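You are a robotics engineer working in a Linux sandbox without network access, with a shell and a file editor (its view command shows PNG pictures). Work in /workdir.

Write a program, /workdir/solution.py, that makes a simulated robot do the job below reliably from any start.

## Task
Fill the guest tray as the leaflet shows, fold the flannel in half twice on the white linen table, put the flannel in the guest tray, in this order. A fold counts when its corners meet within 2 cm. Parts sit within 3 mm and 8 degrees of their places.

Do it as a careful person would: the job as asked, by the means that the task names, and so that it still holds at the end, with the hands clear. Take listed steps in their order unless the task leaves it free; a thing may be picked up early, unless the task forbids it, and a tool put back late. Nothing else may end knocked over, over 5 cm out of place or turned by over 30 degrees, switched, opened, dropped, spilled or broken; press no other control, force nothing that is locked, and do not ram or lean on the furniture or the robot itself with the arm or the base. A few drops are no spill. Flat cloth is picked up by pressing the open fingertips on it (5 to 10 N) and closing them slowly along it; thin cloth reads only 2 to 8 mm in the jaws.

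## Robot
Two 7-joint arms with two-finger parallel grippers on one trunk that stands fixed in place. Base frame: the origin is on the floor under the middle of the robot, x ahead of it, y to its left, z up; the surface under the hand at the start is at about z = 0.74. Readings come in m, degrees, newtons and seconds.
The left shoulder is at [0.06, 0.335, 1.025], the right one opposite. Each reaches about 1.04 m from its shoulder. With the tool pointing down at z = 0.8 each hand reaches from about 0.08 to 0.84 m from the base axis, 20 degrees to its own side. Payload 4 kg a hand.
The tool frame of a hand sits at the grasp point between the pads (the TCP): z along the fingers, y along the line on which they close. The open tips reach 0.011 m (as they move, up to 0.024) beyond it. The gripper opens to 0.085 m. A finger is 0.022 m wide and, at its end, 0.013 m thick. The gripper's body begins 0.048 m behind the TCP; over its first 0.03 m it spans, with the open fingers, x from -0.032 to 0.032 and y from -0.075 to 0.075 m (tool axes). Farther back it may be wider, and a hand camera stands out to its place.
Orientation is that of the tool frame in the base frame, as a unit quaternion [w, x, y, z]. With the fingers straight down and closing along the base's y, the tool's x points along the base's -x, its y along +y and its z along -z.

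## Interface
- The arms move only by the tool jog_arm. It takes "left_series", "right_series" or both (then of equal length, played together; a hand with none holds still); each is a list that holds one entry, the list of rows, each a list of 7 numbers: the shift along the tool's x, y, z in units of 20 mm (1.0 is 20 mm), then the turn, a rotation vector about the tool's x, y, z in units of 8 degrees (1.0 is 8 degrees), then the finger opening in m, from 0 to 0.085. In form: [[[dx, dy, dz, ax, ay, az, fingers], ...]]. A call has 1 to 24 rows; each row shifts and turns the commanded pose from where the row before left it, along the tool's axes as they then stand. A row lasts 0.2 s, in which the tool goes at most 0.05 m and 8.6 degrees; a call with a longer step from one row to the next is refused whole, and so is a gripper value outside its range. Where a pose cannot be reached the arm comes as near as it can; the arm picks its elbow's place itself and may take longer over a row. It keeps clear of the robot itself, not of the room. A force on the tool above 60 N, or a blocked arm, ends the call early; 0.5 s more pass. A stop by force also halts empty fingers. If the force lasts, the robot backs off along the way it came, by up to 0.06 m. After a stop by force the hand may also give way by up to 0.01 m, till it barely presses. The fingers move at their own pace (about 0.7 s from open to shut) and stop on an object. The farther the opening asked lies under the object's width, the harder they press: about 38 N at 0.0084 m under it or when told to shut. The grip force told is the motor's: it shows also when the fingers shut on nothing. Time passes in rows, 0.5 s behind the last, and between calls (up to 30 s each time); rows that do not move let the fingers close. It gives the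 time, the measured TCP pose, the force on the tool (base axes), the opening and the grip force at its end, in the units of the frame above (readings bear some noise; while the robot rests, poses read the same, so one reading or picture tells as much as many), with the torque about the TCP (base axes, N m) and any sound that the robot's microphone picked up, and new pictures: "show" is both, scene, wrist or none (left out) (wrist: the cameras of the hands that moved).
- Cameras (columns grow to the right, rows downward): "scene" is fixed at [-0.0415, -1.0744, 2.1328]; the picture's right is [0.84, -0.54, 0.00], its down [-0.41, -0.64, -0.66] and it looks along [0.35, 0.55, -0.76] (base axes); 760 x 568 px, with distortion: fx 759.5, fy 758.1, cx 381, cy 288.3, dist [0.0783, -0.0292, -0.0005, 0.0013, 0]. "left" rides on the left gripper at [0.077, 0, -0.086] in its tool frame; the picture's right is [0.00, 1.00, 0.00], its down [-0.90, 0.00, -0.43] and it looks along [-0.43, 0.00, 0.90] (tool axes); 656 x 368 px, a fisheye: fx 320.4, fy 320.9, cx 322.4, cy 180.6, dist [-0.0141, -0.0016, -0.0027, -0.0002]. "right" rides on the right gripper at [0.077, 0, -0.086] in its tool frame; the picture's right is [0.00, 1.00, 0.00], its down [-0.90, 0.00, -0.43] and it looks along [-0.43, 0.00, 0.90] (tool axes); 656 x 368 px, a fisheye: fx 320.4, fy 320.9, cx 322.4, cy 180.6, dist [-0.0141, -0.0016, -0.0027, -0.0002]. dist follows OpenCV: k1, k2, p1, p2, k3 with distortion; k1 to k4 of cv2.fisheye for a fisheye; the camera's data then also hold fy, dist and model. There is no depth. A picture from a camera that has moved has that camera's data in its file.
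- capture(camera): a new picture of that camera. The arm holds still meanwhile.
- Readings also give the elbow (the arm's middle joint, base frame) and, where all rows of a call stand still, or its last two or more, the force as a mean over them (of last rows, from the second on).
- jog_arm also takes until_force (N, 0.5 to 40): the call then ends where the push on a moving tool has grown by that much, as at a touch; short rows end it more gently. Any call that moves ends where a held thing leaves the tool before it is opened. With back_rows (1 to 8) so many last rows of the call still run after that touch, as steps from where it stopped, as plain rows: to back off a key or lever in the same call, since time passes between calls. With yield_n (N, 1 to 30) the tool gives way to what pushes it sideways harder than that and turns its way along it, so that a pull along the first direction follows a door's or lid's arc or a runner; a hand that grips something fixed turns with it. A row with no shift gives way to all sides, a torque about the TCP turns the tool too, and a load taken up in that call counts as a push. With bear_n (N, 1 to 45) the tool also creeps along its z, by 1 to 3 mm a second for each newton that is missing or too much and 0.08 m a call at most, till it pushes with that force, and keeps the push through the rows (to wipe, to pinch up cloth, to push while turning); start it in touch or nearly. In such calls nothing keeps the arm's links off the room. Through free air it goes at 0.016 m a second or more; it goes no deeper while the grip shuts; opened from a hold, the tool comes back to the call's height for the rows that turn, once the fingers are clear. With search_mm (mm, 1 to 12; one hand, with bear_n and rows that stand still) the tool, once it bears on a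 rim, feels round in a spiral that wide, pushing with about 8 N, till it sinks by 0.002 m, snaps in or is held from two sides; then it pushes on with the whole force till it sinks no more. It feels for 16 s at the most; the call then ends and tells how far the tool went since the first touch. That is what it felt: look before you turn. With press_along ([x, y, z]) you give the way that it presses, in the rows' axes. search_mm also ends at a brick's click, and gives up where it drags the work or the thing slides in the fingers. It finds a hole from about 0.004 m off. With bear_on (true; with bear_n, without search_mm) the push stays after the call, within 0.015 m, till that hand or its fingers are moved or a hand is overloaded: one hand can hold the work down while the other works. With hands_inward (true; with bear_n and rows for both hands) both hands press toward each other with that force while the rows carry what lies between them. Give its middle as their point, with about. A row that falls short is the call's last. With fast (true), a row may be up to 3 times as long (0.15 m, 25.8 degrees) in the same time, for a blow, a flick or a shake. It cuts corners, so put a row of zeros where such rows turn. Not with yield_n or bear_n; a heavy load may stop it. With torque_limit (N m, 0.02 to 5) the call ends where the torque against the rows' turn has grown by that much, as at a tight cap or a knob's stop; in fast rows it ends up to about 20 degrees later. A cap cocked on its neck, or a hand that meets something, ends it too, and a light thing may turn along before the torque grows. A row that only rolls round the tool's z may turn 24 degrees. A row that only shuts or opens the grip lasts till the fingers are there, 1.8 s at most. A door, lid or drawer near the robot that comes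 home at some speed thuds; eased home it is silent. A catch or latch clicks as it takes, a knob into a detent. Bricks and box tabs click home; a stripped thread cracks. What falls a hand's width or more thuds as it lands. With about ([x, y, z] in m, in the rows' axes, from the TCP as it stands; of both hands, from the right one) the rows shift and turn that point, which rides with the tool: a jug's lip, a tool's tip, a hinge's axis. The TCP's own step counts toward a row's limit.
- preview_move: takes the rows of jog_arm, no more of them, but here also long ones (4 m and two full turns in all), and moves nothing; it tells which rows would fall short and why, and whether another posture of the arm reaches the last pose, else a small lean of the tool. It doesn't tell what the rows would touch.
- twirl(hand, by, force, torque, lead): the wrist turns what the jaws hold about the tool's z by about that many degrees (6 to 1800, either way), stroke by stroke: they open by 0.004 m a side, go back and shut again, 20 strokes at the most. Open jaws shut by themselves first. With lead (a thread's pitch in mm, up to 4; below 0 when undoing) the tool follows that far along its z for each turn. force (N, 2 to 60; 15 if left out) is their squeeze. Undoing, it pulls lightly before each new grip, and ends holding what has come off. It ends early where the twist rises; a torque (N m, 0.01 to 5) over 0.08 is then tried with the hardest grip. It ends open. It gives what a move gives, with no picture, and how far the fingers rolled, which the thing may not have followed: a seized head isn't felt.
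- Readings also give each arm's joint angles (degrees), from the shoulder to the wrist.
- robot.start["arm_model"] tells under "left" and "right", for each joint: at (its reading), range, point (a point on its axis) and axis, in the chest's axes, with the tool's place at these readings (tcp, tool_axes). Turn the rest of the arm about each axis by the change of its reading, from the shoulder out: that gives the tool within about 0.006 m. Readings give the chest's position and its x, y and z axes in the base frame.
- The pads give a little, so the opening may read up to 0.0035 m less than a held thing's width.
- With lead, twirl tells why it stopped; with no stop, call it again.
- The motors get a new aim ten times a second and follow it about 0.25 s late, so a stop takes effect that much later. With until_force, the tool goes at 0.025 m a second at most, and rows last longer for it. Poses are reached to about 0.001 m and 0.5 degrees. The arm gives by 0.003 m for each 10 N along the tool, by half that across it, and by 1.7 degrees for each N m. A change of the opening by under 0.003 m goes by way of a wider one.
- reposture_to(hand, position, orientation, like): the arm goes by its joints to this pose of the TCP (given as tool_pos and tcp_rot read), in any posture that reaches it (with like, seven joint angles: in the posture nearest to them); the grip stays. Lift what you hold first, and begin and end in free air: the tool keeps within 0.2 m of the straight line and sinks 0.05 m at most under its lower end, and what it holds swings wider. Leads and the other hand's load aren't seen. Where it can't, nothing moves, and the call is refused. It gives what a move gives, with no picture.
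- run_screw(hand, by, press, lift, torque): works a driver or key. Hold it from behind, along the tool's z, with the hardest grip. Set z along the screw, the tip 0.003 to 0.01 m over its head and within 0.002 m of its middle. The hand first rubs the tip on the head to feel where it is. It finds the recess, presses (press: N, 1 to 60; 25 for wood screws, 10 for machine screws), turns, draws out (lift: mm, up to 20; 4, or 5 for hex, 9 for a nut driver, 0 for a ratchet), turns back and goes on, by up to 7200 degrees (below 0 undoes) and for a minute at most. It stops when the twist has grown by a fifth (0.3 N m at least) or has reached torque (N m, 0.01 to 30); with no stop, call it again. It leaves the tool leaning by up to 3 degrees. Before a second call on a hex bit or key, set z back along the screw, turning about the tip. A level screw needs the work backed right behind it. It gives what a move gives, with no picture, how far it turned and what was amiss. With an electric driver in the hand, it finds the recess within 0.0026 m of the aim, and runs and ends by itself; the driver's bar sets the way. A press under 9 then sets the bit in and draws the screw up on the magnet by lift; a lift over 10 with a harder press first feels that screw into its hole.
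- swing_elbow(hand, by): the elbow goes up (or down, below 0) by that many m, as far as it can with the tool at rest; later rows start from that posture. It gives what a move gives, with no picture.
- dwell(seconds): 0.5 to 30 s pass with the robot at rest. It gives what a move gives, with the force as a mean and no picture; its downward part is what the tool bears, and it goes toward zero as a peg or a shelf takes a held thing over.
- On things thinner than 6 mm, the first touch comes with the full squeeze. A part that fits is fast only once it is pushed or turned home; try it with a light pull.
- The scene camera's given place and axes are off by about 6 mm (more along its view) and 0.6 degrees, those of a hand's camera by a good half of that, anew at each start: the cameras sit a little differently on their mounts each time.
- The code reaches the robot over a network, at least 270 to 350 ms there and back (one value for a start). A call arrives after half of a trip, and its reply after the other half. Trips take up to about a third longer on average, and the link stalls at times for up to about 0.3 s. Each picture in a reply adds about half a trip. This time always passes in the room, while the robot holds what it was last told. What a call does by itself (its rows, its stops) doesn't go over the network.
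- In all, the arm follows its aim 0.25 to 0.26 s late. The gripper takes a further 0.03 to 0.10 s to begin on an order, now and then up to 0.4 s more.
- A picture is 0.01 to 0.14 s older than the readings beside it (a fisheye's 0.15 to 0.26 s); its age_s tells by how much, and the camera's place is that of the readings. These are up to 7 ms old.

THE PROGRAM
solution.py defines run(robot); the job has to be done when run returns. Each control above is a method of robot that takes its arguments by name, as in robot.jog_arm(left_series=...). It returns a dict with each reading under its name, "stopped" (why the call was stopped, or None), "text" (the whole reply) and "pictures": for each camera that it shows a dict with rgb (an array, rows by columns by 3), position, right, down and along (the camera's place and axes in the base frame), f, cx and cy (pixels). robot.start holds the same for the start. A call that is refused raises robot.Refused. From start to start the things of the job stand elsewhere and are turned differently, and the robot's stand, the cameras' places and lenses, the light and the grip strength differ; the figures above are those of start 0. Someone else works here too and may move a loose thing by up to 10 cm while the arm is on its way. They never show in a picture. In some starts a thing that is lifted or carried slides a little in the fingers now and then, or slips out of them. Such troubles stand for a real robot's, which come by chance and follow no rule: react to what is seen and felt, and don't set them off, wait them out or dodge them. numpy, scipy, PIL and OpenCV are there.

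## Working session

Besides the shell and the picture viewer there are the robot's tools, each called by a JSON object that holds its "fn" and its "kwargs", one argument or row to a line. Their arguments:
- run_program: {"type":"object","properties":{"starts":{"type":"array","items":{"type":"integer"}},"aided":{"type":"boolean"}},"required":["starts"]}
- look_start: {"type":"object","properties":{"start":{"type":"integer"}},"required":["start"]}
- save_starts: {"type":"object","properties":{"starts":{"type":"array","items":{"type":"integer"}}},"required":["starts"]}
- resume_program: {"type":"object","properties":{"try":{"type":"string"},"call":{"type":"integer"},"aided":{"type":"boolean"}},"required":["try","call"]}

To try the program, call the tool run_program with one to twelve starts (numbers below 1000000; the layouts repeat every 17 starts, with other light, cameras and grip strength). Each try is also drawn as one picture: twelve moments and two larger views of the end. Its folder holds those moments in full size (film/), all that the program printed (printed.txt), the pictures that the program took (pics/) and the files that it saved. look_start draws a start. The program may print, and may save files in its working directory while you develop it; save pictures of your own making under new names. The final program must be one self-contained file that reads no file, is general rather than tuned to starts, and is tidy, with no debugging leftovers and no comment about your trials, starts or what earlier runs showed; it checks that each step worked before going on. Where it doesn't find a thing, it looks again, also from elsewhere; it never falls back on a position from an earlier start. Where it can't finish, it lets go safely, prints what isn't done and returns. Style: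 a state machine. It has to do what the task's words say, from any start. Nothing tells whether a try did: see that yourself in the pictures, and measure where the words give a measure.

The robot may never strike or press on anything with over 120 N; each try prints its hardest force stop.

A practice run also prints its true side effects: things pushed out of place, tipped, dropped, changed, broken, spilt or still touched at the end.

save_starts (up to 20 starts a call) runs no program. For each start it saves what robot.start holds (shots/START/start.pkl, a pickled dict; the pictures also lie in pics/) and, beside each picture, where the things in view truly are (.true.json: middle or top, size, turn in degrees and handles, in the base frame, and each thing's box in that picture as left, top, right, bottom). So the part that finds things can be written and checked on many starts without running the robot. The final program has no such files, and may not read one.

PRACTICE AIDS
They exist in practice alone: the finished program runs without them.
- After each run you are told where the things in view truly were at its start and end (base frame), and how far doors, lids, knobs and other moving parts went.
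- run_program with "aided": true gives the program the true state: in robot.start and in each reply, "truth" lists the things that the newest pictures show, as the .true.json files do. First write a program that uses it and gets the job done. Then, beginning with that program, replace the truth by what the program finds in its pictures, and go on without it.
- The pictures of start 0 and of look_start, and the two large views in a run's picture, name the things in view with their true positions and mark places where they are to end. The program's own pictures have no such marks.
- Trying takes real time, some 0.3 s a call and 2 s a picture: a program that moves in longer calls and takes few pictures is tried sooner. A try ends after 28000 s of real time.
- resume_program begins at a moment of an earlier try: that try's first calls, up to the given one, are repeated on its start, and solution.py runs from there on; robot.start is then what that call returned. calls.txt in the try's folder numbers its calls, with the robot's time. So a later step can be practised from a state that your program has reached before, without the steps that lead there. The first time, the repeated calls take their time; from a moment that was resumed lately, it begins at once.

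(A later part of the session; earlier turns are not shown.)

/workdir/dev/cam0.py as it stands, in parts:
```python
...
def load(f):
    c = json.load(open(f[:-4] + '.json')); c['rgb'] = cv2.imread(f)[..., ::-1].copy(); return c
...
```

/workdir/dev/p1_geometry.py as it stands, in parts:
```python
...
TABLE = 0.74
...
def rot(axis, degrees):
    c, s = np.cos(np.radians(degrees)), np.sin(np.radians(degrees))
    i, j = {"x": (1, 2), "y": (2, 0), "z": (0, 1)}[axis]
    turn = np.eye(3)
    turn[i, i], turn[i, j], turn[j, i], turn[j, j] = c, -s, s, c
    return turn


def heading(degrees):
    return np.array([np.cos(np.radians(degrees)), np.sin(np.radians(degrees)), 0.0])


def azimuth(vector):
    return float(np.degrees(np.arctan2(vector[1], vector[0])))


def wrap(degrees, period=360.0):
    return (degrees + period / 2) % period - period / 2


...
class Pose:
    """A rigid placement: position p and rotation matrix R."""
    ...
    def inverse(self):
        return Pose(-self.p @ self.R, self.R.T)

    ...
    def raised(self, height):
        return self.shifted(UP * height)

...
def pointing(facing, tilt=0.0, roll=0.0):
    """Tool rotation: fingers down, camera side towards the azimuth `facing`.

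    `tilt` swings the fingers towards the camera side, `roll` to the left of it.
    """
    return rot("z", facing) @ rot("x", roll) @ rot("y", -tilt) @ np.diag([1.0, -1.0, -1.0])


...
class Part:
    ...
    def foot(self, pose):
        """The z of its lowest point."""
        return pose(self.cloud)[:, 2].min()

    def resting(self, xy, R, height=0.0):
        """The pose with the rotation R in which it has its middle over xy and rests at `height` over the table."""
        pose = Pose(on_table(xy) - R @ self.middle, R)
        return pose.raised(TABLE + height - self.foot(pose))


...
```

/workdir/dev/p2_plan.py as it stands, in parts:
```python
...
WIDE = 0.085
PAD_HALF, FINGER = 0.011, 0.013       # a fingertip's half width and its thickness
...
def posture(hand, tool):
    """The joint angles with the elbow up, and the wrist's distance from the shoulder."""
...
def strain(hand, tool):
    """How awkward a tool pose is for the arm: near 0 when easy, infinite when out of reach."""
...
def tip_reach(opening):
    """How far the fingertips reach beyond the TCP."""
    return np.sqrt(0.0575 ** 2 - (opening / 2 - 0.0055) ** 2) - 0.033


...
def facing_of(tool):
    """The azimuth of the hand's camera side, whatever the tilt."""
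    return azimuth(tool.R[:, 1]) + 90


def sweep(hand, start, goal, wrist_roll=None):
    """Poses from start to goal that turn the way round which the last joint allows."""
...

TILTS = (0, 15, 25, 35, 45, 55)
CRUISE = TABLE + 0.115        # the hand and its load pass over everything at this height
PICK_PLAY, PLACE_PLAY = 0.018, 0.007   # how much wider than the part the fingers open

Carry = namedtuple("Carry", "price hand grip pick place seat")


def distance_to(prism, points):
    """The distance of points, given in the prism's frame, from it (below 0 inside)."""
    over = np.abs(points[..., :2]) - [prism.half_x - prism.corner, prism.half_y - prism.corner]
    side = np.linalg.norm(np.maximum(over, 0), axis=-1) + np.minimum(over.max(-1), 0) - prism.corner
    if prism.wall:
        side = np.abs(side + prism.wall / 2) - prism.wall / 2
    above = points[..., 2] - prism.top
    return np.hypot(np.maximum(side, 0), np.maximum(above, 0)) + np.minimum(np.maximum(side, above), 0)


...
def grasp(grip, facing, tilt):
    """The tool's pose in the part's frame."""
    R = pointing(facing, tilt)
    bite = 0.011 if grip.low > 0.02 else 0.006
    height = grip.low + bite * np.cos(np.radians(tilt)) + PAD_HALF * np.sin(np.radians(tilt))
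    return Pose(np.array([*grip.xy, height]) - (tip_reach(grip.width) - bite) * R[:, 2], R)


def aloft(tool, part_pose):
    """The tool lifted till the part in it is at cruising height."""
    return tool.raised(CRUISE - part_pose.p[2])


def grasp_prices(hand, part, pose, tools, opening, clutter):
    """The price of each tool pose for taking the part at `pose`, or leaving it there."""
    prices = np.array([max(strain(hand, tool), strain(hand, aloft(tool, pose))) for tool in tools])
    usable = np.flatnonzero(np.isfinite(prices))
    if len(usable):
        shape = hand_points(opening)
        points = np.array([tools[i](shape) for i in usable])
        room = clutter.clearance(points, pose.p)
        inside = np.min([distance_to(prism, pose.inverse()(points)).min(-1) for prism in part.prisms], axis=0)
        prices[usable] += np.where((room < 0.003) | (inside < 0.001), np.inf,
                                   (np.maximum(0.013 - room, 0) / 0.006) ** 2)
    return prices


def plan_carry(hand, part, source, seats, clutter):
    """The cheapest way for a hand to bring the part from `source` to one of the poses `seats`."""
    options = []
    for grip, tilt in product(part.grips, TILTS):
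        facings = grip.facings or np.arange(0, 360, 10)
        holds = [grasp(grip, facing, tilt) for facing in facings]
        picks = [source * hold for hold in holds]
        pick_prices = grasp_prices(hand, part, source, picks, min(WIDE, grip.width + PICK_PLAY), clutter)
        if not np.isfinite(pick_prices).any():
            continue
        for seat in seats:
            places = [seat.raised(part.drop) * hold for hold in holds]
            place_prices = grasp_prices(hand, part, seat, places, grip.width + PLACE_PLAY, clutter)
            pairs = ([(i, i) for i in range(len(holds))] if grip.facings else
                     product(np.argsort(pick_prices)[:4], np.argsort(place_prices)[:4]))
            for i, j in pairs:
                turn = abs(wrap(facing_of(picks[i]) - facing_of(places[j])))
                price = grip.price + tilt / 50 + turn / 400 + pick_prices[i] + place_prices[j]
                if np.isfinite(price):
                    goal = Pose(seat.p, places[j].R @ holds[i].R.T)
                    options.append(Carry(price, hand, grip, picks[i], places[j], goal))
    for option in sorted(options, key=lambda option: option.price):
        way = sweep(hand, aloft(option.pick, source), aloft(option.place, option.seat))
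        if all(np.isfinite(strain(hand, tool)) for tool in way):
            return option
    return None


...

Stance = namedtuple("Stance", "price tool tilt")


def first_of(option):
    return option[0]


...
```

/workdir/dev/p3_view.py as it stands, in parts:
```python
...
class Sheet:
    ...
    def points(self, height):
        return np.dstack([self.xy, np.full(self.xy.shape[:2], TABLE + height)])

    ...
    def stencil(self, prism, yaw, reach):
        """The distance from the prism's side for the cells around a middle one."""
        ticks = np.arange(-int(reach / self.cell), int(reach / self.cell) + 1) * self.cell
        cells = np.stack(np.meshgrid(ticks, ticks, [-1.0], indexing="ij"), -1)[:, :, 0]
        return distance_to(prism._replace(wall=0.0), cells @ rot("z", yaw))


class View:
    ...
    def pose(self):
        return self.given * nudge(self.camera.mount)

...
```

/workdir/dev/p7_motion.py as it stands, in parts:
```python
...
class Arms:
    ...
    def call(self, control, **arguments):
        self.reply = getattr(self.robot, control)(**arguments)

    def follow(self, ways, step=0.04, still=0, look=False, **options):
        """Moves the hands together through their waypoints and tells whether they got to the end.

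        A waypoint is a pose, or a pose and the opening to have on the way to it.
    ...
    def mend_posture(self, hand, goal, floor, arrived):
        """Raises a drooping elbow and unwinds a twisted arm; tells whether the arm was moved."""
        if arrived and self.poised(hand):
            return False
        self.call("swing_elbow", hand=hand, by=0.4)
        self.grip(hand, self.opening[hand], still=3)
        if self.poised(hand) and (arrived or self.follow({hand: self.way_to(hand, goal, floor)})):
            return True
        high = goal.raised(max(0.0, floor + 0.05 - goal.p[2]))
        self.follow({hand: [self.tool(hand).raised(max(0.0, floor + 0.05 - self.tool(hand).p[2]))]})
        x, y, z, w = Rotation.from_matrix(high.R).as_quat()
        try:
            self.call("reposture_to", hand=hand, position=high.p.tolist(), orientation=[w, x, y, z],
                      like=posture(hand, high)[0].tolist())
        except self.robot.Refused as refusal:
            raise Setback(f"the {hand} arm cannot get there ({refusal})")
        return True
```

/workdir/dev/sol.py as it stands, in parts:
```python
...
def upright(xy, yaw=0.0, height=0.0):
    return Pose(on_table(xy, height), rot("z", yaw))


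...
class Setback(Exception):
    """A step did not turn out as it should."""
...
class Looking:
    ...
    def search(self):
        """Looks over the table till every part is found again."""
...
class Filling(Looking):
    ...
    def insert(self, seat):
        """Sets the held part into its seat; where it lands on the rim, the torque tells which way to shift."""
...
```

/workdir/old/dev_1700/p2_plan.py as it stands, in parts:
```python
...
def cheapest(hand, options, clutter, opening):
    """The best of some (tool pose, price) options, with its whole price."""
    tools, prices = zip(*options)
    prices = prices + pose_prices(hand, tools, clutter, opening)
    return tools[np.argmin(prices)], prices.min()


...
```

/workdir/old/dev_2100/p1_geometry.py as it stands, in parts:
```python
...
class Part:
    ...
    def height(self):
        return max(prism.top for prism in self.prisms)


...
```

```bash
cd /workdir; cat dev/x_log.py dev/x_drop.py dev/x_cloth.py dev/build.sh dev/brief.sh
```

```text
Run 038: one-handed END fold shears the strip's layers (25 mm) - bad.
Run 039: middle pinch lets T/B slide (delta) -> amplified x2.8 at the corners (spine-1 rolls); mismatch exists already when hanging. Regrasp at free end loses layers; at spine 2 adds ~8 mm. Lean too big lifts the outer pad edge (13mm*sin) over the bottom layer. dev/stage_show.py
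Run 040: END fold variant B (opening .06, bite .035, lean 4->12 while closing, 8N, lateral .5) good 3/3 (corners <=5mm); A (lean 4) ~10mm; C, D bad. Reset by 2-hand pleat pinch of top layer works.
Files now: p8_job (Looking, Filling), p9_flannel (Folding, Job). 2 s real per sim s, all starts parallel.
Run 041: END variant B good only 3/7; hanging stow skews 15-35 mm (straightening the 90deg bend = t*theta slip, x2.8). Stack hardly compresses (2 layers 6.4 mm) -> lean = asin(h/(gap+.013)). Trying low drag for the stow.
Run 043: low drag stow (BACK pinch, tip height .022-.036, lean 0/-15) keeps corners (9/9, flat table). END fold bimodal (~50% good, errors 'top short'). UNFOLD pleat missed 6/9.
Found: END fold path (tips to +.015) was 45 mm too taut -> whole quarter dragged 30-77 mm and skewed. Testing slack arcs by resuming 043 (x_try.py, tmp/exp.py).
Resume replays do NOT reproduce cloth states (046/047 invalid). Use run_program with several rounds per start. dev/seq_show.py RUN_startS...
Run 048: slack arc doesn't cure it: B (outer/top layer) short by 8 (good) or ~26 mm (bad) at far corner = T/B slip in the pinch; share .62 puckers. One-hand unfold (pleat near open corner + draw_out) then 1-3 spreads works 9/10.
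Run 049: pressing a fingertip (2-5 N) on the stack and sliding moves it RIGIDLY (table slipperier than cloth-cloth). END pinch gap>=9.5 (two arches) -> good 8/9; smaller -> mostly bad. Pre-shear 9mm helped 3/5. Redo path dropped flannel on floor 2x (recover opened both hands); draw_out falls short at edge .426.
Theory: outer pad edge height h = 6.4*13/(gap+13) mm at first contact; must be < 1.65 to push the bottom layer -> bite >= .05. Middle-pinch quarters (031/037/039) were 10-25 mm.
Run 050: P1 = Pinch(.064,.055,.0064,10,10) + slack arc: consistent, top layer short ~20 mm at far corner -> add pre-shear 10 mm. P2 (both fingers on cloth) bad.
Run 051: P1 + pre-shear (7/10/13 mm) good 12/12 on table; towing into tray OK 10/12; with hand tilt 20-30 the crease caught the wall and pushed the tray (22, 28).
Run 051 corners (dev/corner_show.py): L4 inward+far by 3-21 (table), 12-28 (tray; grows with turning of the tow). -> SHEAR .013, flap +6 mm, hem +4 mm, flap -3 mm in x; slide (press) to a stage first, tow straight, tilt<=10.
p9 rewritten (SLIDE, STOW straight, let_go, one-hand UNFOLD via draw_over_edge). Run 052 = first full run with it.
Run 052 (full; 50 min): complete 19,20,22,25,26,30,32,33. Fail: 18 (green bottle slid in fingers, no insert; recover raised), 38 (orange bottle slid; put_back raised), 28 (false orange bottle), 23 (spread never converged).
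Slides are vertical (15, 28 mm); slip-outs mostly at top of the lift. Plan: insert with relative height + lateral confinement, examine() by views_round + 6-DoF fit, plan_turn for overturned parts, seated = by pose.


# ---- development logging (not part of the final program) ----
import pickle, sys, time, traceback
LOG = open('log.txt', 'w'); REC = []; CUR = {}
def L(*a):
    print('%6.1f' % CUR['job'].arms.reply['t'], *a, file=LOG, flush=True)
def ps(P): return None if P is None else (P.p, P.R)
def mm(v): return '[' + ' '.join('%.1f' % (x * 1e3) for x in v) + ']'
def dg(R): return '[' + ' '.join('%.1f' % x for x in np.degrees(Rotation.from_matrix(R).as_rotvec())) + ']'
_view = Arms.view
def view(self, hand):
    v = _view(self, hand); j = CUR['job']; v.n = len(REC)
    REC.append(dict(hand=hand, pic={k: x for k, x in self.reply['pictures'][hand].items()}, p=v.tool.p, R=v.tool.R, gap=v.opening, t=self.reply['t'],
                    tag=sys._getframe(1).f_code.co_name + '<' + sys._getframe(2).f_code.co_name, state=CUR.get('state'), part=j.part and j.part.name, hold=ps(j.hold), tray=ps(j.scene.tray),
                    poses={n: ps(p.pose) for n, p in j.scene.parts.items()}, truth=self.reply.get('truth'), flannel=j.scene.flannel, folds=j.folds, call=CUR['calls']))
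    L('view', v.n, hand, 'call', CUR['calls']); return v
Arms.view = view
_call = Arms.call
def call(self, control, **k):
    _call(self, control, **k); CUR['calls'] += 1; reply = self.reply; hands = [h for h in SIDE if h + '_series' in k or k.get('hand') == h]
    if control != 'jog_arm': L('  ' + control)
    if reply['stopped'] or any(np.linalg.norm(reply[h + '_contact_force']) > 2.5 for h in hands) or 'short' in reply['text']:
        L('  call', CUR['calls'], (reply['stopped'] or '').split('hand): ')[-1][:28], *['%s %s F%s T%s gap %.1f' % (h[0], mm(self.tool(h).p), list(map(float, reply[h + '_contact_force'])), list(map(float, reply[h + '_wrist_torque'])), self.gap(h) * 1e3) for h in hands])
    TEXT.write('--- %d\n%s\n' % (CUR['calls'], reply['text']))
TEXT = open('texts.txt', 'w'); Arms.call = call
_fit = fit
def fit(views, edges, pose, play, *a, **k):
    m = _fit(views, edges, pose, play, *a, **k); who = sys._getframe(1).f_code.co_name
    if who == 'confirm': who = sys._getframe(2).f_code.co_name
    if who not in ('find_part', '<listcomp>'):
        fr = k.get('frame') or Pose(pose.p)
        d = fr.inverse() * m.pose * pose.inverse() * fr
        name = 'tray' if edges is TRAY_EDGES else next((n for n, p in CUR['job'].scene.parts.items() if p.edges is edges), '?')
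        L('  fit', who, name, [getattr(v, 'n', None) for v in views], 'share %.2f n %d' % (m.share, m.count), 'd', mm(d.p), dg(d.R))
    return m
def traced(name):
    f = getattr(Job, name)
    def g(self, *a):
        CUR['state'] = name; L(name.upper(), 'call', CUR['calls'])
        try: r = f(self, *a)
        except Setback as e:
            L('SETBACK', e); raise
        if name == 'assess':
            q = self.quad; L('  quad', self.folds, mm(q.centre), mm(q.sides), 'yaw %.1f blunt 0 ragged %.1f area %.2f' % (q.yaw, q.raggedness * 1e3, cv2.contourArea(self.scene.flannel.astype(np.float32)) / FLANNEL ** 2), r.name)
        if name == 'assess' and self.folds == 2:
            inside = self.scene.over_tray(on_table(q.centre)); REC[-1]['target'] = on_table(q.centre, .012 + .006 * inside); REC[-1]['state'] = 'tray' if inside else r.name.lower()
        if name == 'choose' and r is State.PICK:
            c = self.carry; L('  plan', self.part.name, c.hand, 'price %.1f tilt %.0f' % (c.price, 180 - c.pick.lean), 'w', c.grip.width, c.grip.xy, 'facing %.0f>%.0f' % (facing_of(c.pick), facing_of(c.place)), 'from', mm(self.part.pose.p), 'to', mm(c.seat.p))
        return r
    setattr(Job, name, g)
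for s in State:
    if hasattr(Job, s.name.lower()): traced(s.name.lower())
_rub = Job.rub
def rub(self, hand, *a, **k):
    try: _rub(self, hand, *a, **k)
    finally: L('  pinch', hand, 'gap %.1f' % (self.arms.gap(hand) * 1e3), 'tip', mm(self.arms.tool(hand)((0, 0, .024))))
Job.rub = rub
def run(robot):
    j = CUR['job'] = Job(robot); CUR['calls'] = 0
    try: globals().get('dev_run', Job.run)(j)
    except Exception as e:
        traceback.print_exc(file=LOG); LOG.flush(); print('EXC', repr(e)[:150])
    finally:
        for r in REC: r['pic']['rgb'] = cv2.imencode('.png', np.asarray(r['pic']['rgb']))[1]
        pickle.dump(dict(views=REC, cams={h: (c.mount, c.white) for h, c in j.arms.cameras.items()}, tray=ps(j.scene.tray), edge=j.scene.edge), open('rec.pkl', 'wb'))
NAMES={'green bottle':'small lotion bottle','blue bottle':'small conditioner bottle','orange bottle':'small shampoo bottle','jar':'cotton pad jar','lid':'jar lid','tumbler':'rinsing tumbler','dish':'guest soap dish','soap':'guest soap'}
def dev_run(job):
    arms, scene = job.arms, job.scene
    rng = np.random.default_rng(int(abs(arms.reply['left_tool_pos'][0] * 1e5 + arms.reply['right_tool_pos'][1] * 1e6)) + int(time.time()))
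    job.survey(); dropped = set()
    for _ in range(14):
        try:
            if job.choose() is not State.PICK: return
            part, carry = job.part, job.carry
            if job.pick() is not State.PLACE: continue
            hand = carry.hand
            if rng.random() < .3 and not (part.name == 'lid' and 'jar' in dropped or part.name == 'soap' and 'dish' in dropped):
                job.place(); continue
            a, b = arms.tool(hand), aloft(carry.place, carry.seat); u = rng.random()
            share = 0.0 if u < .3 else rng.uniform(.2, 1) if u < .85 else 1.0
            way = sweep(hand, a, b); g = way[min(len(way) - 1, int(share * len(way)))]
            g = Pose(a.p + share * (b.p - a.p), a.R if share == 0 else g.R)
            tip = rng.uniform(-40, 25) * (rng.random() < .75) * (2 if part.name in ('lid', 'dish', 'soap') else 1)
            g = Pose(g.p, g.R @ rot('y', tip)); g = g if np.isfinite(strain(hand, g)) else Pose(g.p, g.R @ rot('y', -tip))
            arms.follow({hand: [g]}); arms.grip(hand, min(WIDE, carry.grip.width + .025), still=8)
            dropped.add(part.name); scene.seated.add(part.name); part.pose = None
            arms.follow({hand: [arms.tool(hand).raised(.08)]}); job.park('left')
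            CUR['state'] = 'wide'; mid = g.p[:2] + [0, 0]
            job.overlook({'right': ((np.clip(mid[0], .55, .68), min(mid[1], 0.0)), 90 if mid[1] < -.1 else 45, 0)})
            t = [t for t in arms.reply['truth'] if t['name'] == NAMES[part.name]]
            L('drop', part.name, 'share %.2f tip %.0f' % (share, tip), t and (t[0]['centre'], t[0]['tilt']))
            if not t or t[0]['centre'][2] < .7: part.pose = upright((2, 2)); continue
            t = t[0]; c = np.array(t['centre']); h = 'right' if c[1] < .12 else 'left'
            job.park(OTHER[h]); CUR['state'] = 'round'; job.look_round(h, on_table(c + rng.normal(0, .008, 3), .015))
            part.pose = upright(c, t['yaw'])
        except Setback as e:
            L('SKIP', e); job.let_go()
            if job.part: scene.seated.add(job.part.name); dropped.add(job.part.name); job.part.pose = job.part.pose or upright((2, 2))
def dev_run(job):
    job.survey(); job.run(State.ASSESS)
cd /workdir && cat dev/p[1-9]_*.py > dev/sol.py && cat dev/sol.py $1 > solution.py && python3 dev/lint.py solution.py
r=$1; shift
for s in "$@"; do echo -n "== $s: "; grep "quad\|pinch \|variant\|SETBACK\|FETCH\|UNFOLD\|sweep\|Error\|Setback" runs/${r}_start$s/log.txt | awk '{ if ($2=="pinch") printf "%s%s ", substr($3,1,1), $5; else if ($2=="quad") {gsub(/[\[\]]/,""); if ($3==0) printf "q0(a%s r%.0f) ", $17, $15; else printf "q%s(%.0f %.0f %.0f %.0f r%.0f) ", $3,$6,$7,$8,$9,$15} else if ($2=="sweep") printf "\n%s\n",$0; else if ($2=="UNFOLD"||$2=="FETCH") printf "\n  %s ",$2; else printf "%s %s %s %s %s %s | ", $2,$3,$4,$5,$6,$7 }'; echo; done
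```

```bash
cd /workdir; cp -r dev old/dev_2135; python3 - <<'EOF'
import re
def sub(path, old, new, count=1):
    s = open(path).read()
    assert s.count(old) >= 1, (path, old[:60])
    if count == 1: assert s.count(old) == 1, (path, old[:60], s.count(old))
    open(path, 'w').write(s.replace(old, new))
p2 = 'dev/p2_plan.py'
sub(p2, '''def distance_to(prism, points):
    """The distance of points, given in the prism's frame, from it (below 0 inside)."""
    over = np.abs(points[..., :2]) - [prism.half_x - prism.corner, prism.half_y - prism.corner]
    side = np.linalg.norm(np.maximum(over, 0), axis=-1) + np.minimum(over.max(-1), 0) - prism.corner
    if prism.wall:
        side = np.abs(side + prism.wall / 2) - prism.wall / 2
    above = points[..., 2] - prism.top
    return np.hypot(np.maximum(side, 0), np.maximum(above, 0)) + np.minimum(np.maximum(side, above), 0)
''', '''def distance_to_side(prism, points):
    """The distance of points, given in the prism's frame, from its outer side (below 0 inside)."""
    over = np.abs(points[..., :2]) - [prism.half_x - prism.corner, prism.half_y - prism.corner]
    return np.linalg.norm(np.maximum(over, 0), axis=-1) + np.minimum(over.max(-1), 0) - prism.corner


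def distance_to(prism, points):
    side = distance_to_side(prism, points)
    if prism.wall:
        side = np.abs(side + prism.wall / 2) - prism.wall / 2
    beyond = np.abs(points[..., 2] - prism.top / 2) - prism.top / 2
    return np.hypot(np.maximum(side, 0), np.maximum(beyond, 0)) + np.minimum(np.maximum(side, beyond), 0)
''')
sub(p2, '''def aloft(tool, part_pose):
    """The tool lifted till the part in it is at cruising height."""
    return tool.raised(CRUISE - part_pose.p[2])
''', '''def aloft(tool, part, pose):
    """The tool lifted till the part, which it holds at `pose`, is at cruising height."""
    return tool.raised(CRUISE - part.foot(pose))
''')
sub(p2, "strain(hand, aloft(tool, pose))", "strain(hand, aloft(tool, part, pose))")
s = open(p2).read()
a = s.index('def plan_carry'); b = s.index('# ----', a)
s = s[:a] + '''def cheapest(carries, part, source):
    """The cheapest of the carries in which the arm also gets from one end to the other."""
    for carry in sorted(carries, key=first_of):
        way = sweep(carry.hand, aloft(carry.pick, part, source), aloft(carry.place, part, carry.goal))
        if np.isfinite(carry.price) and all(np.isfinite(strain(carry.hand, tool)) for tool in way):
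            return carry
    return None


def plan_carry(hands, part, source, goals, clutter):
    """The cheapest way to bring a standing part from `source` to one of the poses `goals`."""
    carries = []
    for hand, grip, tilt in product(hands, part.grips, TILTS):
        holds = [grasp(grip, facing, tilt) for facing in grip.facings or range(0, 360, 10)]
        picks = [source * hold for hold in holds]
        pick_prices = grasp_prices(hand, part, source, picks, grip.width + PICK_PLAY, clutter)
        for goal in goals if np.isfinite(pick_prices).any() else ():
            places = [goal.raised(part.drop) * hold for hold in holds]
            place_prices = grasp_prices(hand, part, goal, places, grip.width + PLACE_PLAY, clutter)
            pairs = ([(i, i) for i in range(len(holds))] if grip.facings else
                     product(np.argsort(pick_prices)[:4], np.argsort(place_prices)[:4]))
            for i, j in pairs:
                turn = abs(wrap(facing_of(picks[i]) - facing_of(places[j])))
                carries.append(Carry(grip.price + tilt / 50 + turn / 400 + pick_prices[i] + place_prices[j],
                                     hand, grip.width, picks[i], places[j], Pose(goal.p, places[j].R @ holds[i].R.T)))
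    return cheapest(carries, part, source)


def level_grasps(part):
    """Tool poses that close level across the middle of a fallen part, with their widths and tilts."""
    up, middle = part.pose.R[2], part.pose(part.middle)
    for across in (0, 90, 180, 270) if part.oblong else azimuth(up) + np.arange(0, 360, 30):
        width = np.ptp(part.bodies[0] @ heading(across))
        if abs(heading(across) @ up) < 0.2 and width + PICK_PLAY < WIDE:
            for tilt in TURN_TILTS:
                R = pointing(azimuth(part.pose.R @ heading(across)) - 90, tilt)
                lowest = middle[2] + BITE * R[2, 2] - PAD_HALF * abs(R[2, 0])
                tool = Pose(middle - (tip_reach(width) - BITE) * R[:, 2], R)
                yield tool.raised(max(0.0, part.foot(part.pose) + 0.003 - lowest)), width, tilt


def plan_turn(hands, part, stops, clutter):
    """The cheapest way to set a fallen part up at one of the points `stops`.

    One that stands on its head gets a quarter turn, and one that can't be turned from where it lies is only moved.
    """
    source, carries = part.pose, []
    angle = source.lean if source.lean < 110 else 90
    for hand, (pick, width, tilt) in product(hands, level_grasps(part)):
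        pick_price = grasp_prices(hand, part, source, [pick], width + PICK_PLAY, clutter)[0]
        hold = source.inverse() * pick
        for turn in (-angle, angle, 0) if np.isfinite(pick_price) else ():
            turned = Pose(R=pointing(facing_of(pick), tilt + turn) @ hold.R.T)
            if not TURN_TILTS[0] <= tilt + turn <= TURN_TILTS[-1] or turned.lean > source.lean - abs(turn) + 15:
                continue
            for stop, yaw in product(stops, range(-180, 180, 45)):
                goal = part.resting(stop, rot("z", yaw) @ turned.R, stop[2] - TABLE)
                price = (pick_price + grasp_prices(hand, part, goal, [goal * hold], width + PLACE_PLAY, clutter)[0]
                         + abs(yaw) / 400 + np.linalg.norm(goal.p - source.p) + (0 if turn else 5 + abs(tilt) / 50))
                carries.append(Carry(price, hand, width, pick, goal * hold, goal))
    return cheapest(carries, part, source)


''' + s[b:]
open(p2, 'w').write(s)
sub(p2, '''TILTS = (0, 15, 25, 35, 45, 55)
''', '''TILTS = (0, 15, 25, 35, 45, 55)
TURN_TILTS = range(-40, 75, 5)
''')
sub(p2, '''part the fingers open

Carry = namedtuple("Carry", "price hand grip pick place seat")
''', '''part the fingers open
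BITE = 0.006                  # how far the fingertips reach beyond where they hold something low

Carry = namedtuple("Carry", "price hand width pick place goal")


def first_of(option):
    return option[0]
''')
sub(p2, '''Stance = namedtuple("Stance", "price tool tilt")


def first_of(option):
    return option[0]
''', '''Stance = namedtuple("Stance", "price tool tilt")
''')
sub(p2, "0.011 if grip.low > 0.02 else 0.006", "0.011 if grip.low > 0.02 else BITE")
sub('dev/p3_view.py', '''        cells = np.stack(np.meshgrid(ticks, ticks, [-1.0], indexing="ij"), -1)[:, :, 0]
        return distance_to(prism._replace(wall=0.0), cells @ rot("z", yaw))
''', '''        return distance_to_side(prism, np.stack(np.meshgrid(ticks, ticks, indexing="ij"), -1) @ rot("z", yaw)[:2, :2])
''')
p7 = 'dev/p7_motion.py'
sub(p7, '''        self.reply = getattr(self.robot, control)(**arguments)
''', '''        try:
            self.reply = getattr(self.robot, control)(**arguments)
        except self.robot.Refused as refusal:
            raise Setback(f"{control} was refused: {refusal}") from None
''')
sub(p7, '''        try:
            self.call("reposture_to", hand=hand, position=high.p.tolist(), orientation=[w, x, y, z],
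                      like=posture(hand, high)[0].tolist())
        except self.robot.Refused as refusal:
            raise Setback(f"the {hand} arm cannot get there ({refusal})")
''', '''        self.call("reposture_to", hand=hand, position=high.p.tolist(), orientation=[w, x, y, z],
                  like=posture(hand, high)[0].tolist())
''')
EOF
cat dev/data.py; cat tmp/t44.py; grep -h "fit check_part" runs/052_start*/log.txt | head -5
```

```text
import sys,glob,pickle,time; sys.path.insert(0,'/workdir/dev')
from cam0 import truth, save, grid
from sol import *
NAMES={'green bottle':'small lotion bottle','blue bottle':'small conditioner bottle','orange bottle':'small shampoo bottle','jar':'cotton pad jar','lid':'jar lid','tumbler':'rinsing tumbler','dish':'guest soap dish','soap':'guest soap'}
def views(i, run='02[12]', cams=None):
    log=pickle.load(open(glob.glob(f'/workdir/runs/{run}_start{i}/views.pkl')[0],'rb'))
    cams=cams or {h:Camera() for h in SIDE}
    return {(e['tag'],e['hand'][0]):View(e['pic'],cams[e['hand']],Pose(e['p'],e['R']),e['gap']) for e in log},cams
def true_tray(i):
    t=truth(i%17)['guest tray']; return upright(t['centre'],t['yaw']+90)
def true_part(i,name):
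    t=truth(i%17)[NAMES[name]]; return upright(t['centre'],t['yaw'])
def bright(im): return np.clip(im*min(3,215/np.percentile(im,95)),0,255).astype(np.uint8)
def calibrated(i):
    p,R,cs=pickle.load(open('/workdir/tmp/calib.pkl','rb'))[i]; cams={h:Camera() for h in SIDE}
    for h in cams: cams[h].mount,cams[h].white=cs[h]
    return views(i,cams=cams)[0],cams,Pose(p,R)
def overlay(v,edges,pose,half=40,zoom=3,centre=None,reach=3,others=()):
    c=v.project(pose(edges[0].points.mean(0)) if centre is None else centre)
    im=cv2.resize(cv2.getRectSubPix(bright(v.rgb),(2*half,2*half),tuple(map(float,c))),None,fx=zoom,fy=zoom,interpolation=cv2.INTER_CUBIC)
    f=edge_points(v,edges,pose,v.silhouette(others,3),reach)
    if f:
        to=lambda q:tuple(np.round((q-c+half)*zoom-.5).astype(int).tolist())
        for q,a,ok in zip(v.project(pose(f[0])),f[2],f[3]):
            cv2.circle(im,to(q),1,(255,0,0),-1)
            if ok: cv2.circle(im,to(a),0,(0,255,0),-1)
    return im
class Rec:
    def __init__(s,run,start):
        s.dir=sorted(glob.glob(f'/workdir/runs/{run}*_start{start}'))[-1]; d=pickle.load(open(s.dir+'/rec.pkl','rb')); s.d=d; s.v=d['views']; s.edge=d['edge']
        s.cams={h:Camera() for h in SIDE}
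        for h in SIDE: s.cams[h].mount,s.cams[h].white=d['cams'][h]
    def view(s,n):
        r=s.v[n]; pic=dict(r['pic']); pic['rgb']=cv2.imdecode(pic['rgb'],1)
        return View(pic,s.cams[r['hand']],Pose(r['p'],r['R']),r['gap'])
    def scene(s,n):
        r=s.v[n]; S=Scene(); S.edge=s.edge; S.tray=r['tray'] and Pose(*r['tray'])
        for k,p in r['poses'].items(): S.parts[k].pose=p and Pose(*p)
        return S
def draw(v,sets,reach=3,text=''):
    im=bright(v.rgb).copy()
    for edges,pose,others in sets:
        f=edge_points(v,edges,pose,v.silhouette(others,3),reach)
        if f:
            for q,a,ok in zip(v.project(pose(f[0])),f[2],f[3]):
                cv2.circle(im,tuple(np.round(q).astype(int).tolist()),1,(0,255,0) if ok and np.linalg.norm(a-q)<1.3 else (255,0,0),-1)
    cv2.putText(im,text,(3,14),0,.5,(255,0,255),1); return im
def recal(R):
    for h in SIDE:
        vs=[R.view(n) for n in range(11) if R.v[n]['hand']==h]
        m=fit(vs,TRAY_EDGES,Pose(*R.v[12]['tray']),TURNING+[0,0,.002,0,0,0],(6,4,3,2,2),calibrate=True)
    return R
import sys; sys.path.insert(0,'dev')
from data import *
import sol
from multiprocessing import Pool
cases=pickle.load(open('tmp/cases.pkl','rb'))
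def setup(i):
    s,n,name,t,_=cases[i]; R=Rec('053',s); S=R.scene(n+1); vs=[R.view(n+k) for k in (1,2,3)]
    tr={t['name']:t for k in range(n+4) for t in (R.v[k]['truth'] or [])}
    for k,p in S.parts.items():
        if k!=name and p.pose is not None and p.pose.p[0]<1.5:
            q=tr[NAMES[k]]
            p.pose=None if q['tilt']>5 else upright(q['centre'],q['yaw'] if p.oblong else 0,q['foot_top_z'][0]-TABLE)
        else: p.pose=None
    return R,S,vs,S.parts[name],t
def one(i):
    R,S,vs,part,t=setup(i); rng=np.random.default_rng(i); place=np.array(t['centre'])+rng.normal(0,.012,3); t0=time.process_time()
    S.sightings(vs,part,np.array([place[:2]-.07,place[:2]+.07])); res=[]
    for sc,P in S.options:
        if all(np.linalg.norm(P.p-r[1].p)>.005 for r in res): res.append((sc,P))
    def err(P):
        c=P(part.cloud); c=P((0,0,max(p.top for p in part.prisms)/2)); return np.linalg.norm(c-t['centre'])*1e3, P.lean-t['tilt']
    txt='%2d %-7s t%3d %.0fs '%(i,part.name[:7],t['tilt'],time.process_time()-t0)+' | '.join('%.2f e%.0f,%.0f'%(r[0],*err(r[1])) for r in res[:2])
    im=overlay(vs[1],part.edges_at(res[0][1]),res[0][1],64,1.25) if res else np.zeros((160,160,3),np.uint8)
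    cv2.putText(im,str(i),(2,12),0,.45,(255,0,255),1)
    return txt,im
if __name__=='__main__':
    out=Pool(2).map(one,range(len(cases)))
    for a,b in zip(out[::2],out[1::2]+[('',0)]): print('%-58s'%a[0],b[0])
    save('a',grid([o[1] for o in out],9))
  69.7   fit check_part orange bottle [11] share 1.00 n 71 d [0.1 0.3 0.0] [0.0 0.0 0.0]
 106.8   fit check_part orange bottle [13] share 0.59 n 73 d [-0.2 0.0 0.0] [0.0 0.0 -0.0]
 111.7   fit check_part green bottle [14] share 1.00 n 71 d [0.0 -0.4 0.0] [0.0 0.0 0.0]
  65.1   fit check_part blue bottle [11] share 0.90 n 81 d [0.3 -0.1 0.0] [0.0 0.0 0.0]
  95.3   fit check_part blue bottle [13] share 0.73 n 83 d [0.5 0.1 0.0] [0.0 0.0 -0.0]
```

```bash
cd /workdir; python3 - <<'EOF'
import glob,re,collections,numpy as np
D=collections.defaultdict(list)
for f in glob.glob('runs/05[23]_start*/log.txt')+glob.glob('runs/037_start*/log.txt'):
    st=None
    for l in open(f):
        w=l.split()
        if len(w)>1 and w[1].isupper(): st=w[1]
        m=re.search(r'fit check_part (.*) \[.*share (\S+) n (\d+) d \[(.*?)\] \[(.*?)\]',l)
        if m and st=='PLACE':
            d=np.array(m[4].split(),float); D[m[1]].append((np.hypot(*d[:2]),float(m[2]),int(m[3]),abs(float(m[5].split()[2]))))
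for k,v in D.items():
    v=np.array(v); print(k,len(v),'d sorted top',np.sort(v[:,0])[-5:].round(1),'share low',np.sort(v[:,1])[:4],'n',v[:,2].min(),'yaw',v[:,3].max())
EOF
```

```text
blue bottle 21 d sorted top [0.8 0.8 0.8 0.9 1. ] share low [0.53 0.55 0.56 0.58] n 64.0 yaw 0.0
green bottle 22 d sorted top [0.9 1.  1.1 1.1 1.2] share low [0.58 0.66 0.66 0.69] n 64.0 yaw 0.0
orange bottle 27 d sorted top [1.1 1.1 1.4 1.5 1.6] share low [0.59 0.66 0.69 0.71] n 64.0 yaw 0.0
jar 20 d sorted top [0.7 0.7 0.8 1.2 1.3] share low [0.83 0.85 0.87 0.91] n 127.0 yaw 0.0
lid 19 d sorted top [1.  1.  1.1 1.2 1.3] share low [0.62 0.62 0.66 0.66] n 105.0 yaw 0.0
tumbler 21 d sorted top [1.1 1.1 1.4 1.5 1.6] share low [0.68 0.76 0.76 0.8 ] n 90.0 yaw 0.0
dish 22 d sorted top [1.4 1.6 1.6 1.7 2.6] share low [0.73 0.75 0.79 0.79] n 219.0 yaw 0.5
soap 28 d sorted top [1.8 1.8 1.9 2.  2.5] share low [0.45 0.91 0.93 0.93] n 76.0 yaw 1.4
```

```bash
cd /workdir; ls runs/052_start19; cat > tmp/t48.py <<'EOF'
import sys; sys.path.insert(0,'dev')
from data import *
for d in sorted(glob.glob('runs/05[23]_start*')+glob.glob('runs/037_start*')):
    D=pickle.load(open(d+'/rec.pkl','rb')); V=D['views']
    idx=[i for i,v in enumerate(V) if v['state']=='place' and v['part']=='soap' and v['poses']['soap'] is not None and abs(v['poses']['soap'][0][2]-.76)<.002]
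    if not idx or not V[idx[-1]]['truth']: continue
    i=idx[-1]; T={t['name']:t for t in V[i]['truth']}
    if 'guest soap' not in T or 'guest soap dish' not in T or 'guest tray' not in T: print(d,'?',list(T)); continue
    tr=upright(T['guest tray']['centre'],T['guest tray']['yaw']+90); so=np.array(T['guest soap']['centre']); di=np.array(T['guest soap dish']['centre'])
    loc=lambda p:(tr.inverse()(p)[:2]*1e3)
    s=np.sign(loc(di)[0]); aim=V[i]['poses']['soap'][0]; est=V[i+1]['poses']['soap'][0] if i+1<len(V) and V[i+1]['poses']['soap'] else aim*np.nan
    print(d[5:], 'dish',(s*loc(di)-[48,40.4]).round(1),'soap',(s*loc(so)-[48,40.4]).round(1),'soap-dish %.1f'%(np.linalg.norm((so-di)[:2])*1e3),'true-aim',((so-aim)[:2]*1e3).round(1),'est-aim',((est-aim)[:2]*1e3).round(1), 'yaw',round(wrap(T['guest soap']['yaw']-T['guest soap dish']['yaw'],180),1))
EOF
cat dev/p[1-9]_*.py > dev/sol.py; python3 tmp/t48.py
```

```text
calls.txt
film
film.png
log.txt
pics
printed.txt
rec.pkl
solution.py
texts.txtTraceback (most recent call last):
  File "/workdir/tmp/t48.py", line 9, in <module>
    tr=upright(T['guest tray']['centre'],T['guest tray']['yaw']+90); so=np.array(T['guest soap']['centre']); di=np.array(T['guest soap dish']['centre'])
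               ~~~~~~~~~~~~~~~^^^^^^^^^^
KeyError: 'centre'
```

```bash
cd /workdir; python3 - <<'EOF'
import pickle
D=pickle.load(open('runs/052_start19/rec.pkl','rb'))
for t in D['views'][30]['truth'] or []: print(t)
EOF
```

```text
{'name': 'guest tray', 'centre': [0.564, -0.002, 0.754], 'size': [0.2, 0.36, 0.028], 'yaw': 85.0, 'tilt': 0, 'foot_top_z': [0.74, 0.768]}
{'name': 'guest soap dish', 'centre': [0.512, -0.038, 0.868], 'size': [0.086, 0.056, 0.026], 'yaw': 85.0, 'tilt': 0, 'foot_top_z': [0.855, 0.881]}
{'name': 'guest soap', 'centre': [0.561, -0.343, 0.751], 'size': [0.056, 0.036, 0.022], 'yaw': 40.0, 'tilt': 0, 'foot_top_z': [0.74, 0.762]}
{'name': 'rinsing tumbler', 'centre': [0.521, 0.056, 0.789], 'size': [0.057, 0.056, 0.085], 'yaw': -136.0, 'tilt': 0, 'foot_top_z': [0.746, 0.831]}
{'name': 'cotton pad jar', 'centre': [0.437, 0.07, 0.769], 'size': [0.048, 0.048, 0.046], 'yaw': -83.0, 'tilt': 0, 'foot_top_z': [0.746, 0.792]}
{'name': 'jar lid', 'centre': [0.437, 0.071, 0.799], 'size': [0.05, 0.05, 0.03], 'yaw': -1.0, 'tilt': 0, 'foot_top_z': [0.784, 0.814]}
{'name': 'small shampoo bottle', 'centre': [0.41, -0.059, 0.786], 'size': [0.028, 0.028, 0.08], 'yaw': -81.0, 'tilt': 0, 'foot_top_z': [0.746, 0.826]}
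{'name': 'small conditioner bottle', 'centre': [0.454, -0.029, 0.786], 'size': [0.028, 0.028, 0.08], 'yaw': -40.0, 'tilt': 0, 'foot_top_z': [0.746, 0.826]}
{'name': 'small lotion bottle', 'centre': [0.414, 0.009, 0.786], 'size': [0.028, 0.028, 0.08], 'yaw': -147.0, 'tilt': 0, 'foot_top_z': [0.746, 0.826]}
{'name': 'flannel', 'centre': [0.557, 0.397, 0.754], 'corners': [[0.501, 0.548, 0.743], [0.463, 0.29, 0.743], [0.635, 0.288, 0.745], [0.573, 0.509, 0.749]], 'top_z': 0.792}
{'name': 'white linen table', 'top': [0.685, 0.15, 0.74], 'size': [1.38, 0.7], 'yaw': 90.0}
{'name': 'guest tray', 'top': [0.645, -0.008, 0.746], 'size': [0.188, 0.186], 'yaw': 85.0}
{'name': 'guest tray leaflet', 'centre': [0.892, 0.073, 0.873], 'size': [0.42, 0.193, 0.265], 'yaw': -90.0, 'tilt': 0, 'foot_top_z': [0.74, 1.005]}
```

```bash
cd /workdir; sed -i "s/T={t\['name'\]:t for t in V\[i\]\['truth'\]}/T={t['name']:t for t in V[i]['truth'] if 'centre' in t}/" tmp/t48.py; python3 tmp/t48.py
```

```text
037_start13 dish [-0.6 -1.1] soap [-1.6 -1. ] soap-dish 1.0 true-aim [-0.8 -0.5] est-aim [-1.5 -0.6] yaw -1.0
037_start15 dish [-0.  -0.8] soap [-2.1  0.1] soap-dish 2.2 true-aim [0.3 0.6] est-aim [0.1 0.8] yaw 1.0
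037_start16 dish [ 1.  -1.3] soap [ 0.8 -0.3] soap-dish 1.0 true-aim [ 0.6 -0.1] est-aim [0.5 0.5] yaw 0.0
037_start2 dish [-0.2 -1.1] soap [-0.4  0.9] soap-dish 2.0 true-aim [-0.5 -1.2] est-aim [-0.3 -0.1] yaw 1.0
037_start3 dish [1.8 0.1] soap [ 2.1 -0.8] soap-dish 1.0 true-aim [ 1.1 -1.6] est-aim [ 1.1 -0.5] yaw 0.0
037_start6 dish [ 0.3 -0.2] soap [-0.2 -1.5] soap-dish 1.4 true-aim [0.4 0.4] est-aim [0.3 0.8] yaw 0.0
037_start7 dish [ 0.7 -0.2] soap [-0.3  0.8] soap-dish 1.4 true-aim [-0.3  1. ] est-aim [-0.6  0.3] yaw 0.0
037_start9 dish [ 0.6 -0.4] soap [0.3 0.6] soap-dish 1.0 true-aim [0.3 0.5] est-aim [0.4 0.1] yaw 0.0
052_start19 dish [ 0.8 -1. ] soap [-0.3 -0.1] soap-dish 1.4 true-aim [ 0.3 -0.5] est-aim [ 0.2 -0.1] yaw 0.0
052_start20 dish [ 2.1 -0.8] soap [ 1.2 -1.2] soap-dish 1.0 true-aim [ 0.1 -0.7] est-aim [0.1 0.5] yaw 0.0
052_start22 dish [ 0.3 -0.5] soap [-0.6 -0.8] soap-dish 1.0 true-aim [0.6 0.1] est-aim [ 0.9 -0.4] yaw 0.0
052_start23 dish [ 0.7 -1.1] soap [ 0.3 -0.2] soap-dish 1.0 true-aim [ 0.  -0.8] est-aim [-0.3 -0.8] yaw -1.0
052_start25 dish [1.  0.5] soap [0.4 1.7] soap-dish 1.4 true-aim [-0.7  1.5] est-aim [-0.5  0.9] yaw 0.0
052_start26 dish [ 1.6 -0.1] soap [ 0.9 -1.3] soap-dish 1.4 true-aim [-0.5 -1.1] est-aim [-0.7 -0.6] yaw 0.0
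052_start30 dish [0.6 0.7] soap [2.7 1.5] soap-dish 2.2 true-aim [1.  0.3] est-aim [1.9 0.3] yaw 0.0
052_start32 dish [-0.  -0.8] soap [-1.1  1.1] soap-dish 2.2 true-aim [-0.2  1. ] est-aim [-1.3  1. ] yaw 0.0
052_start33 dish [ 1.8 -0.1] soap [ 1.9 -1.1] soap-dish 1.0 true-aim [ 1.4 -1.2] est-aim [ 1.3 -0.8] yaw 0.0
```

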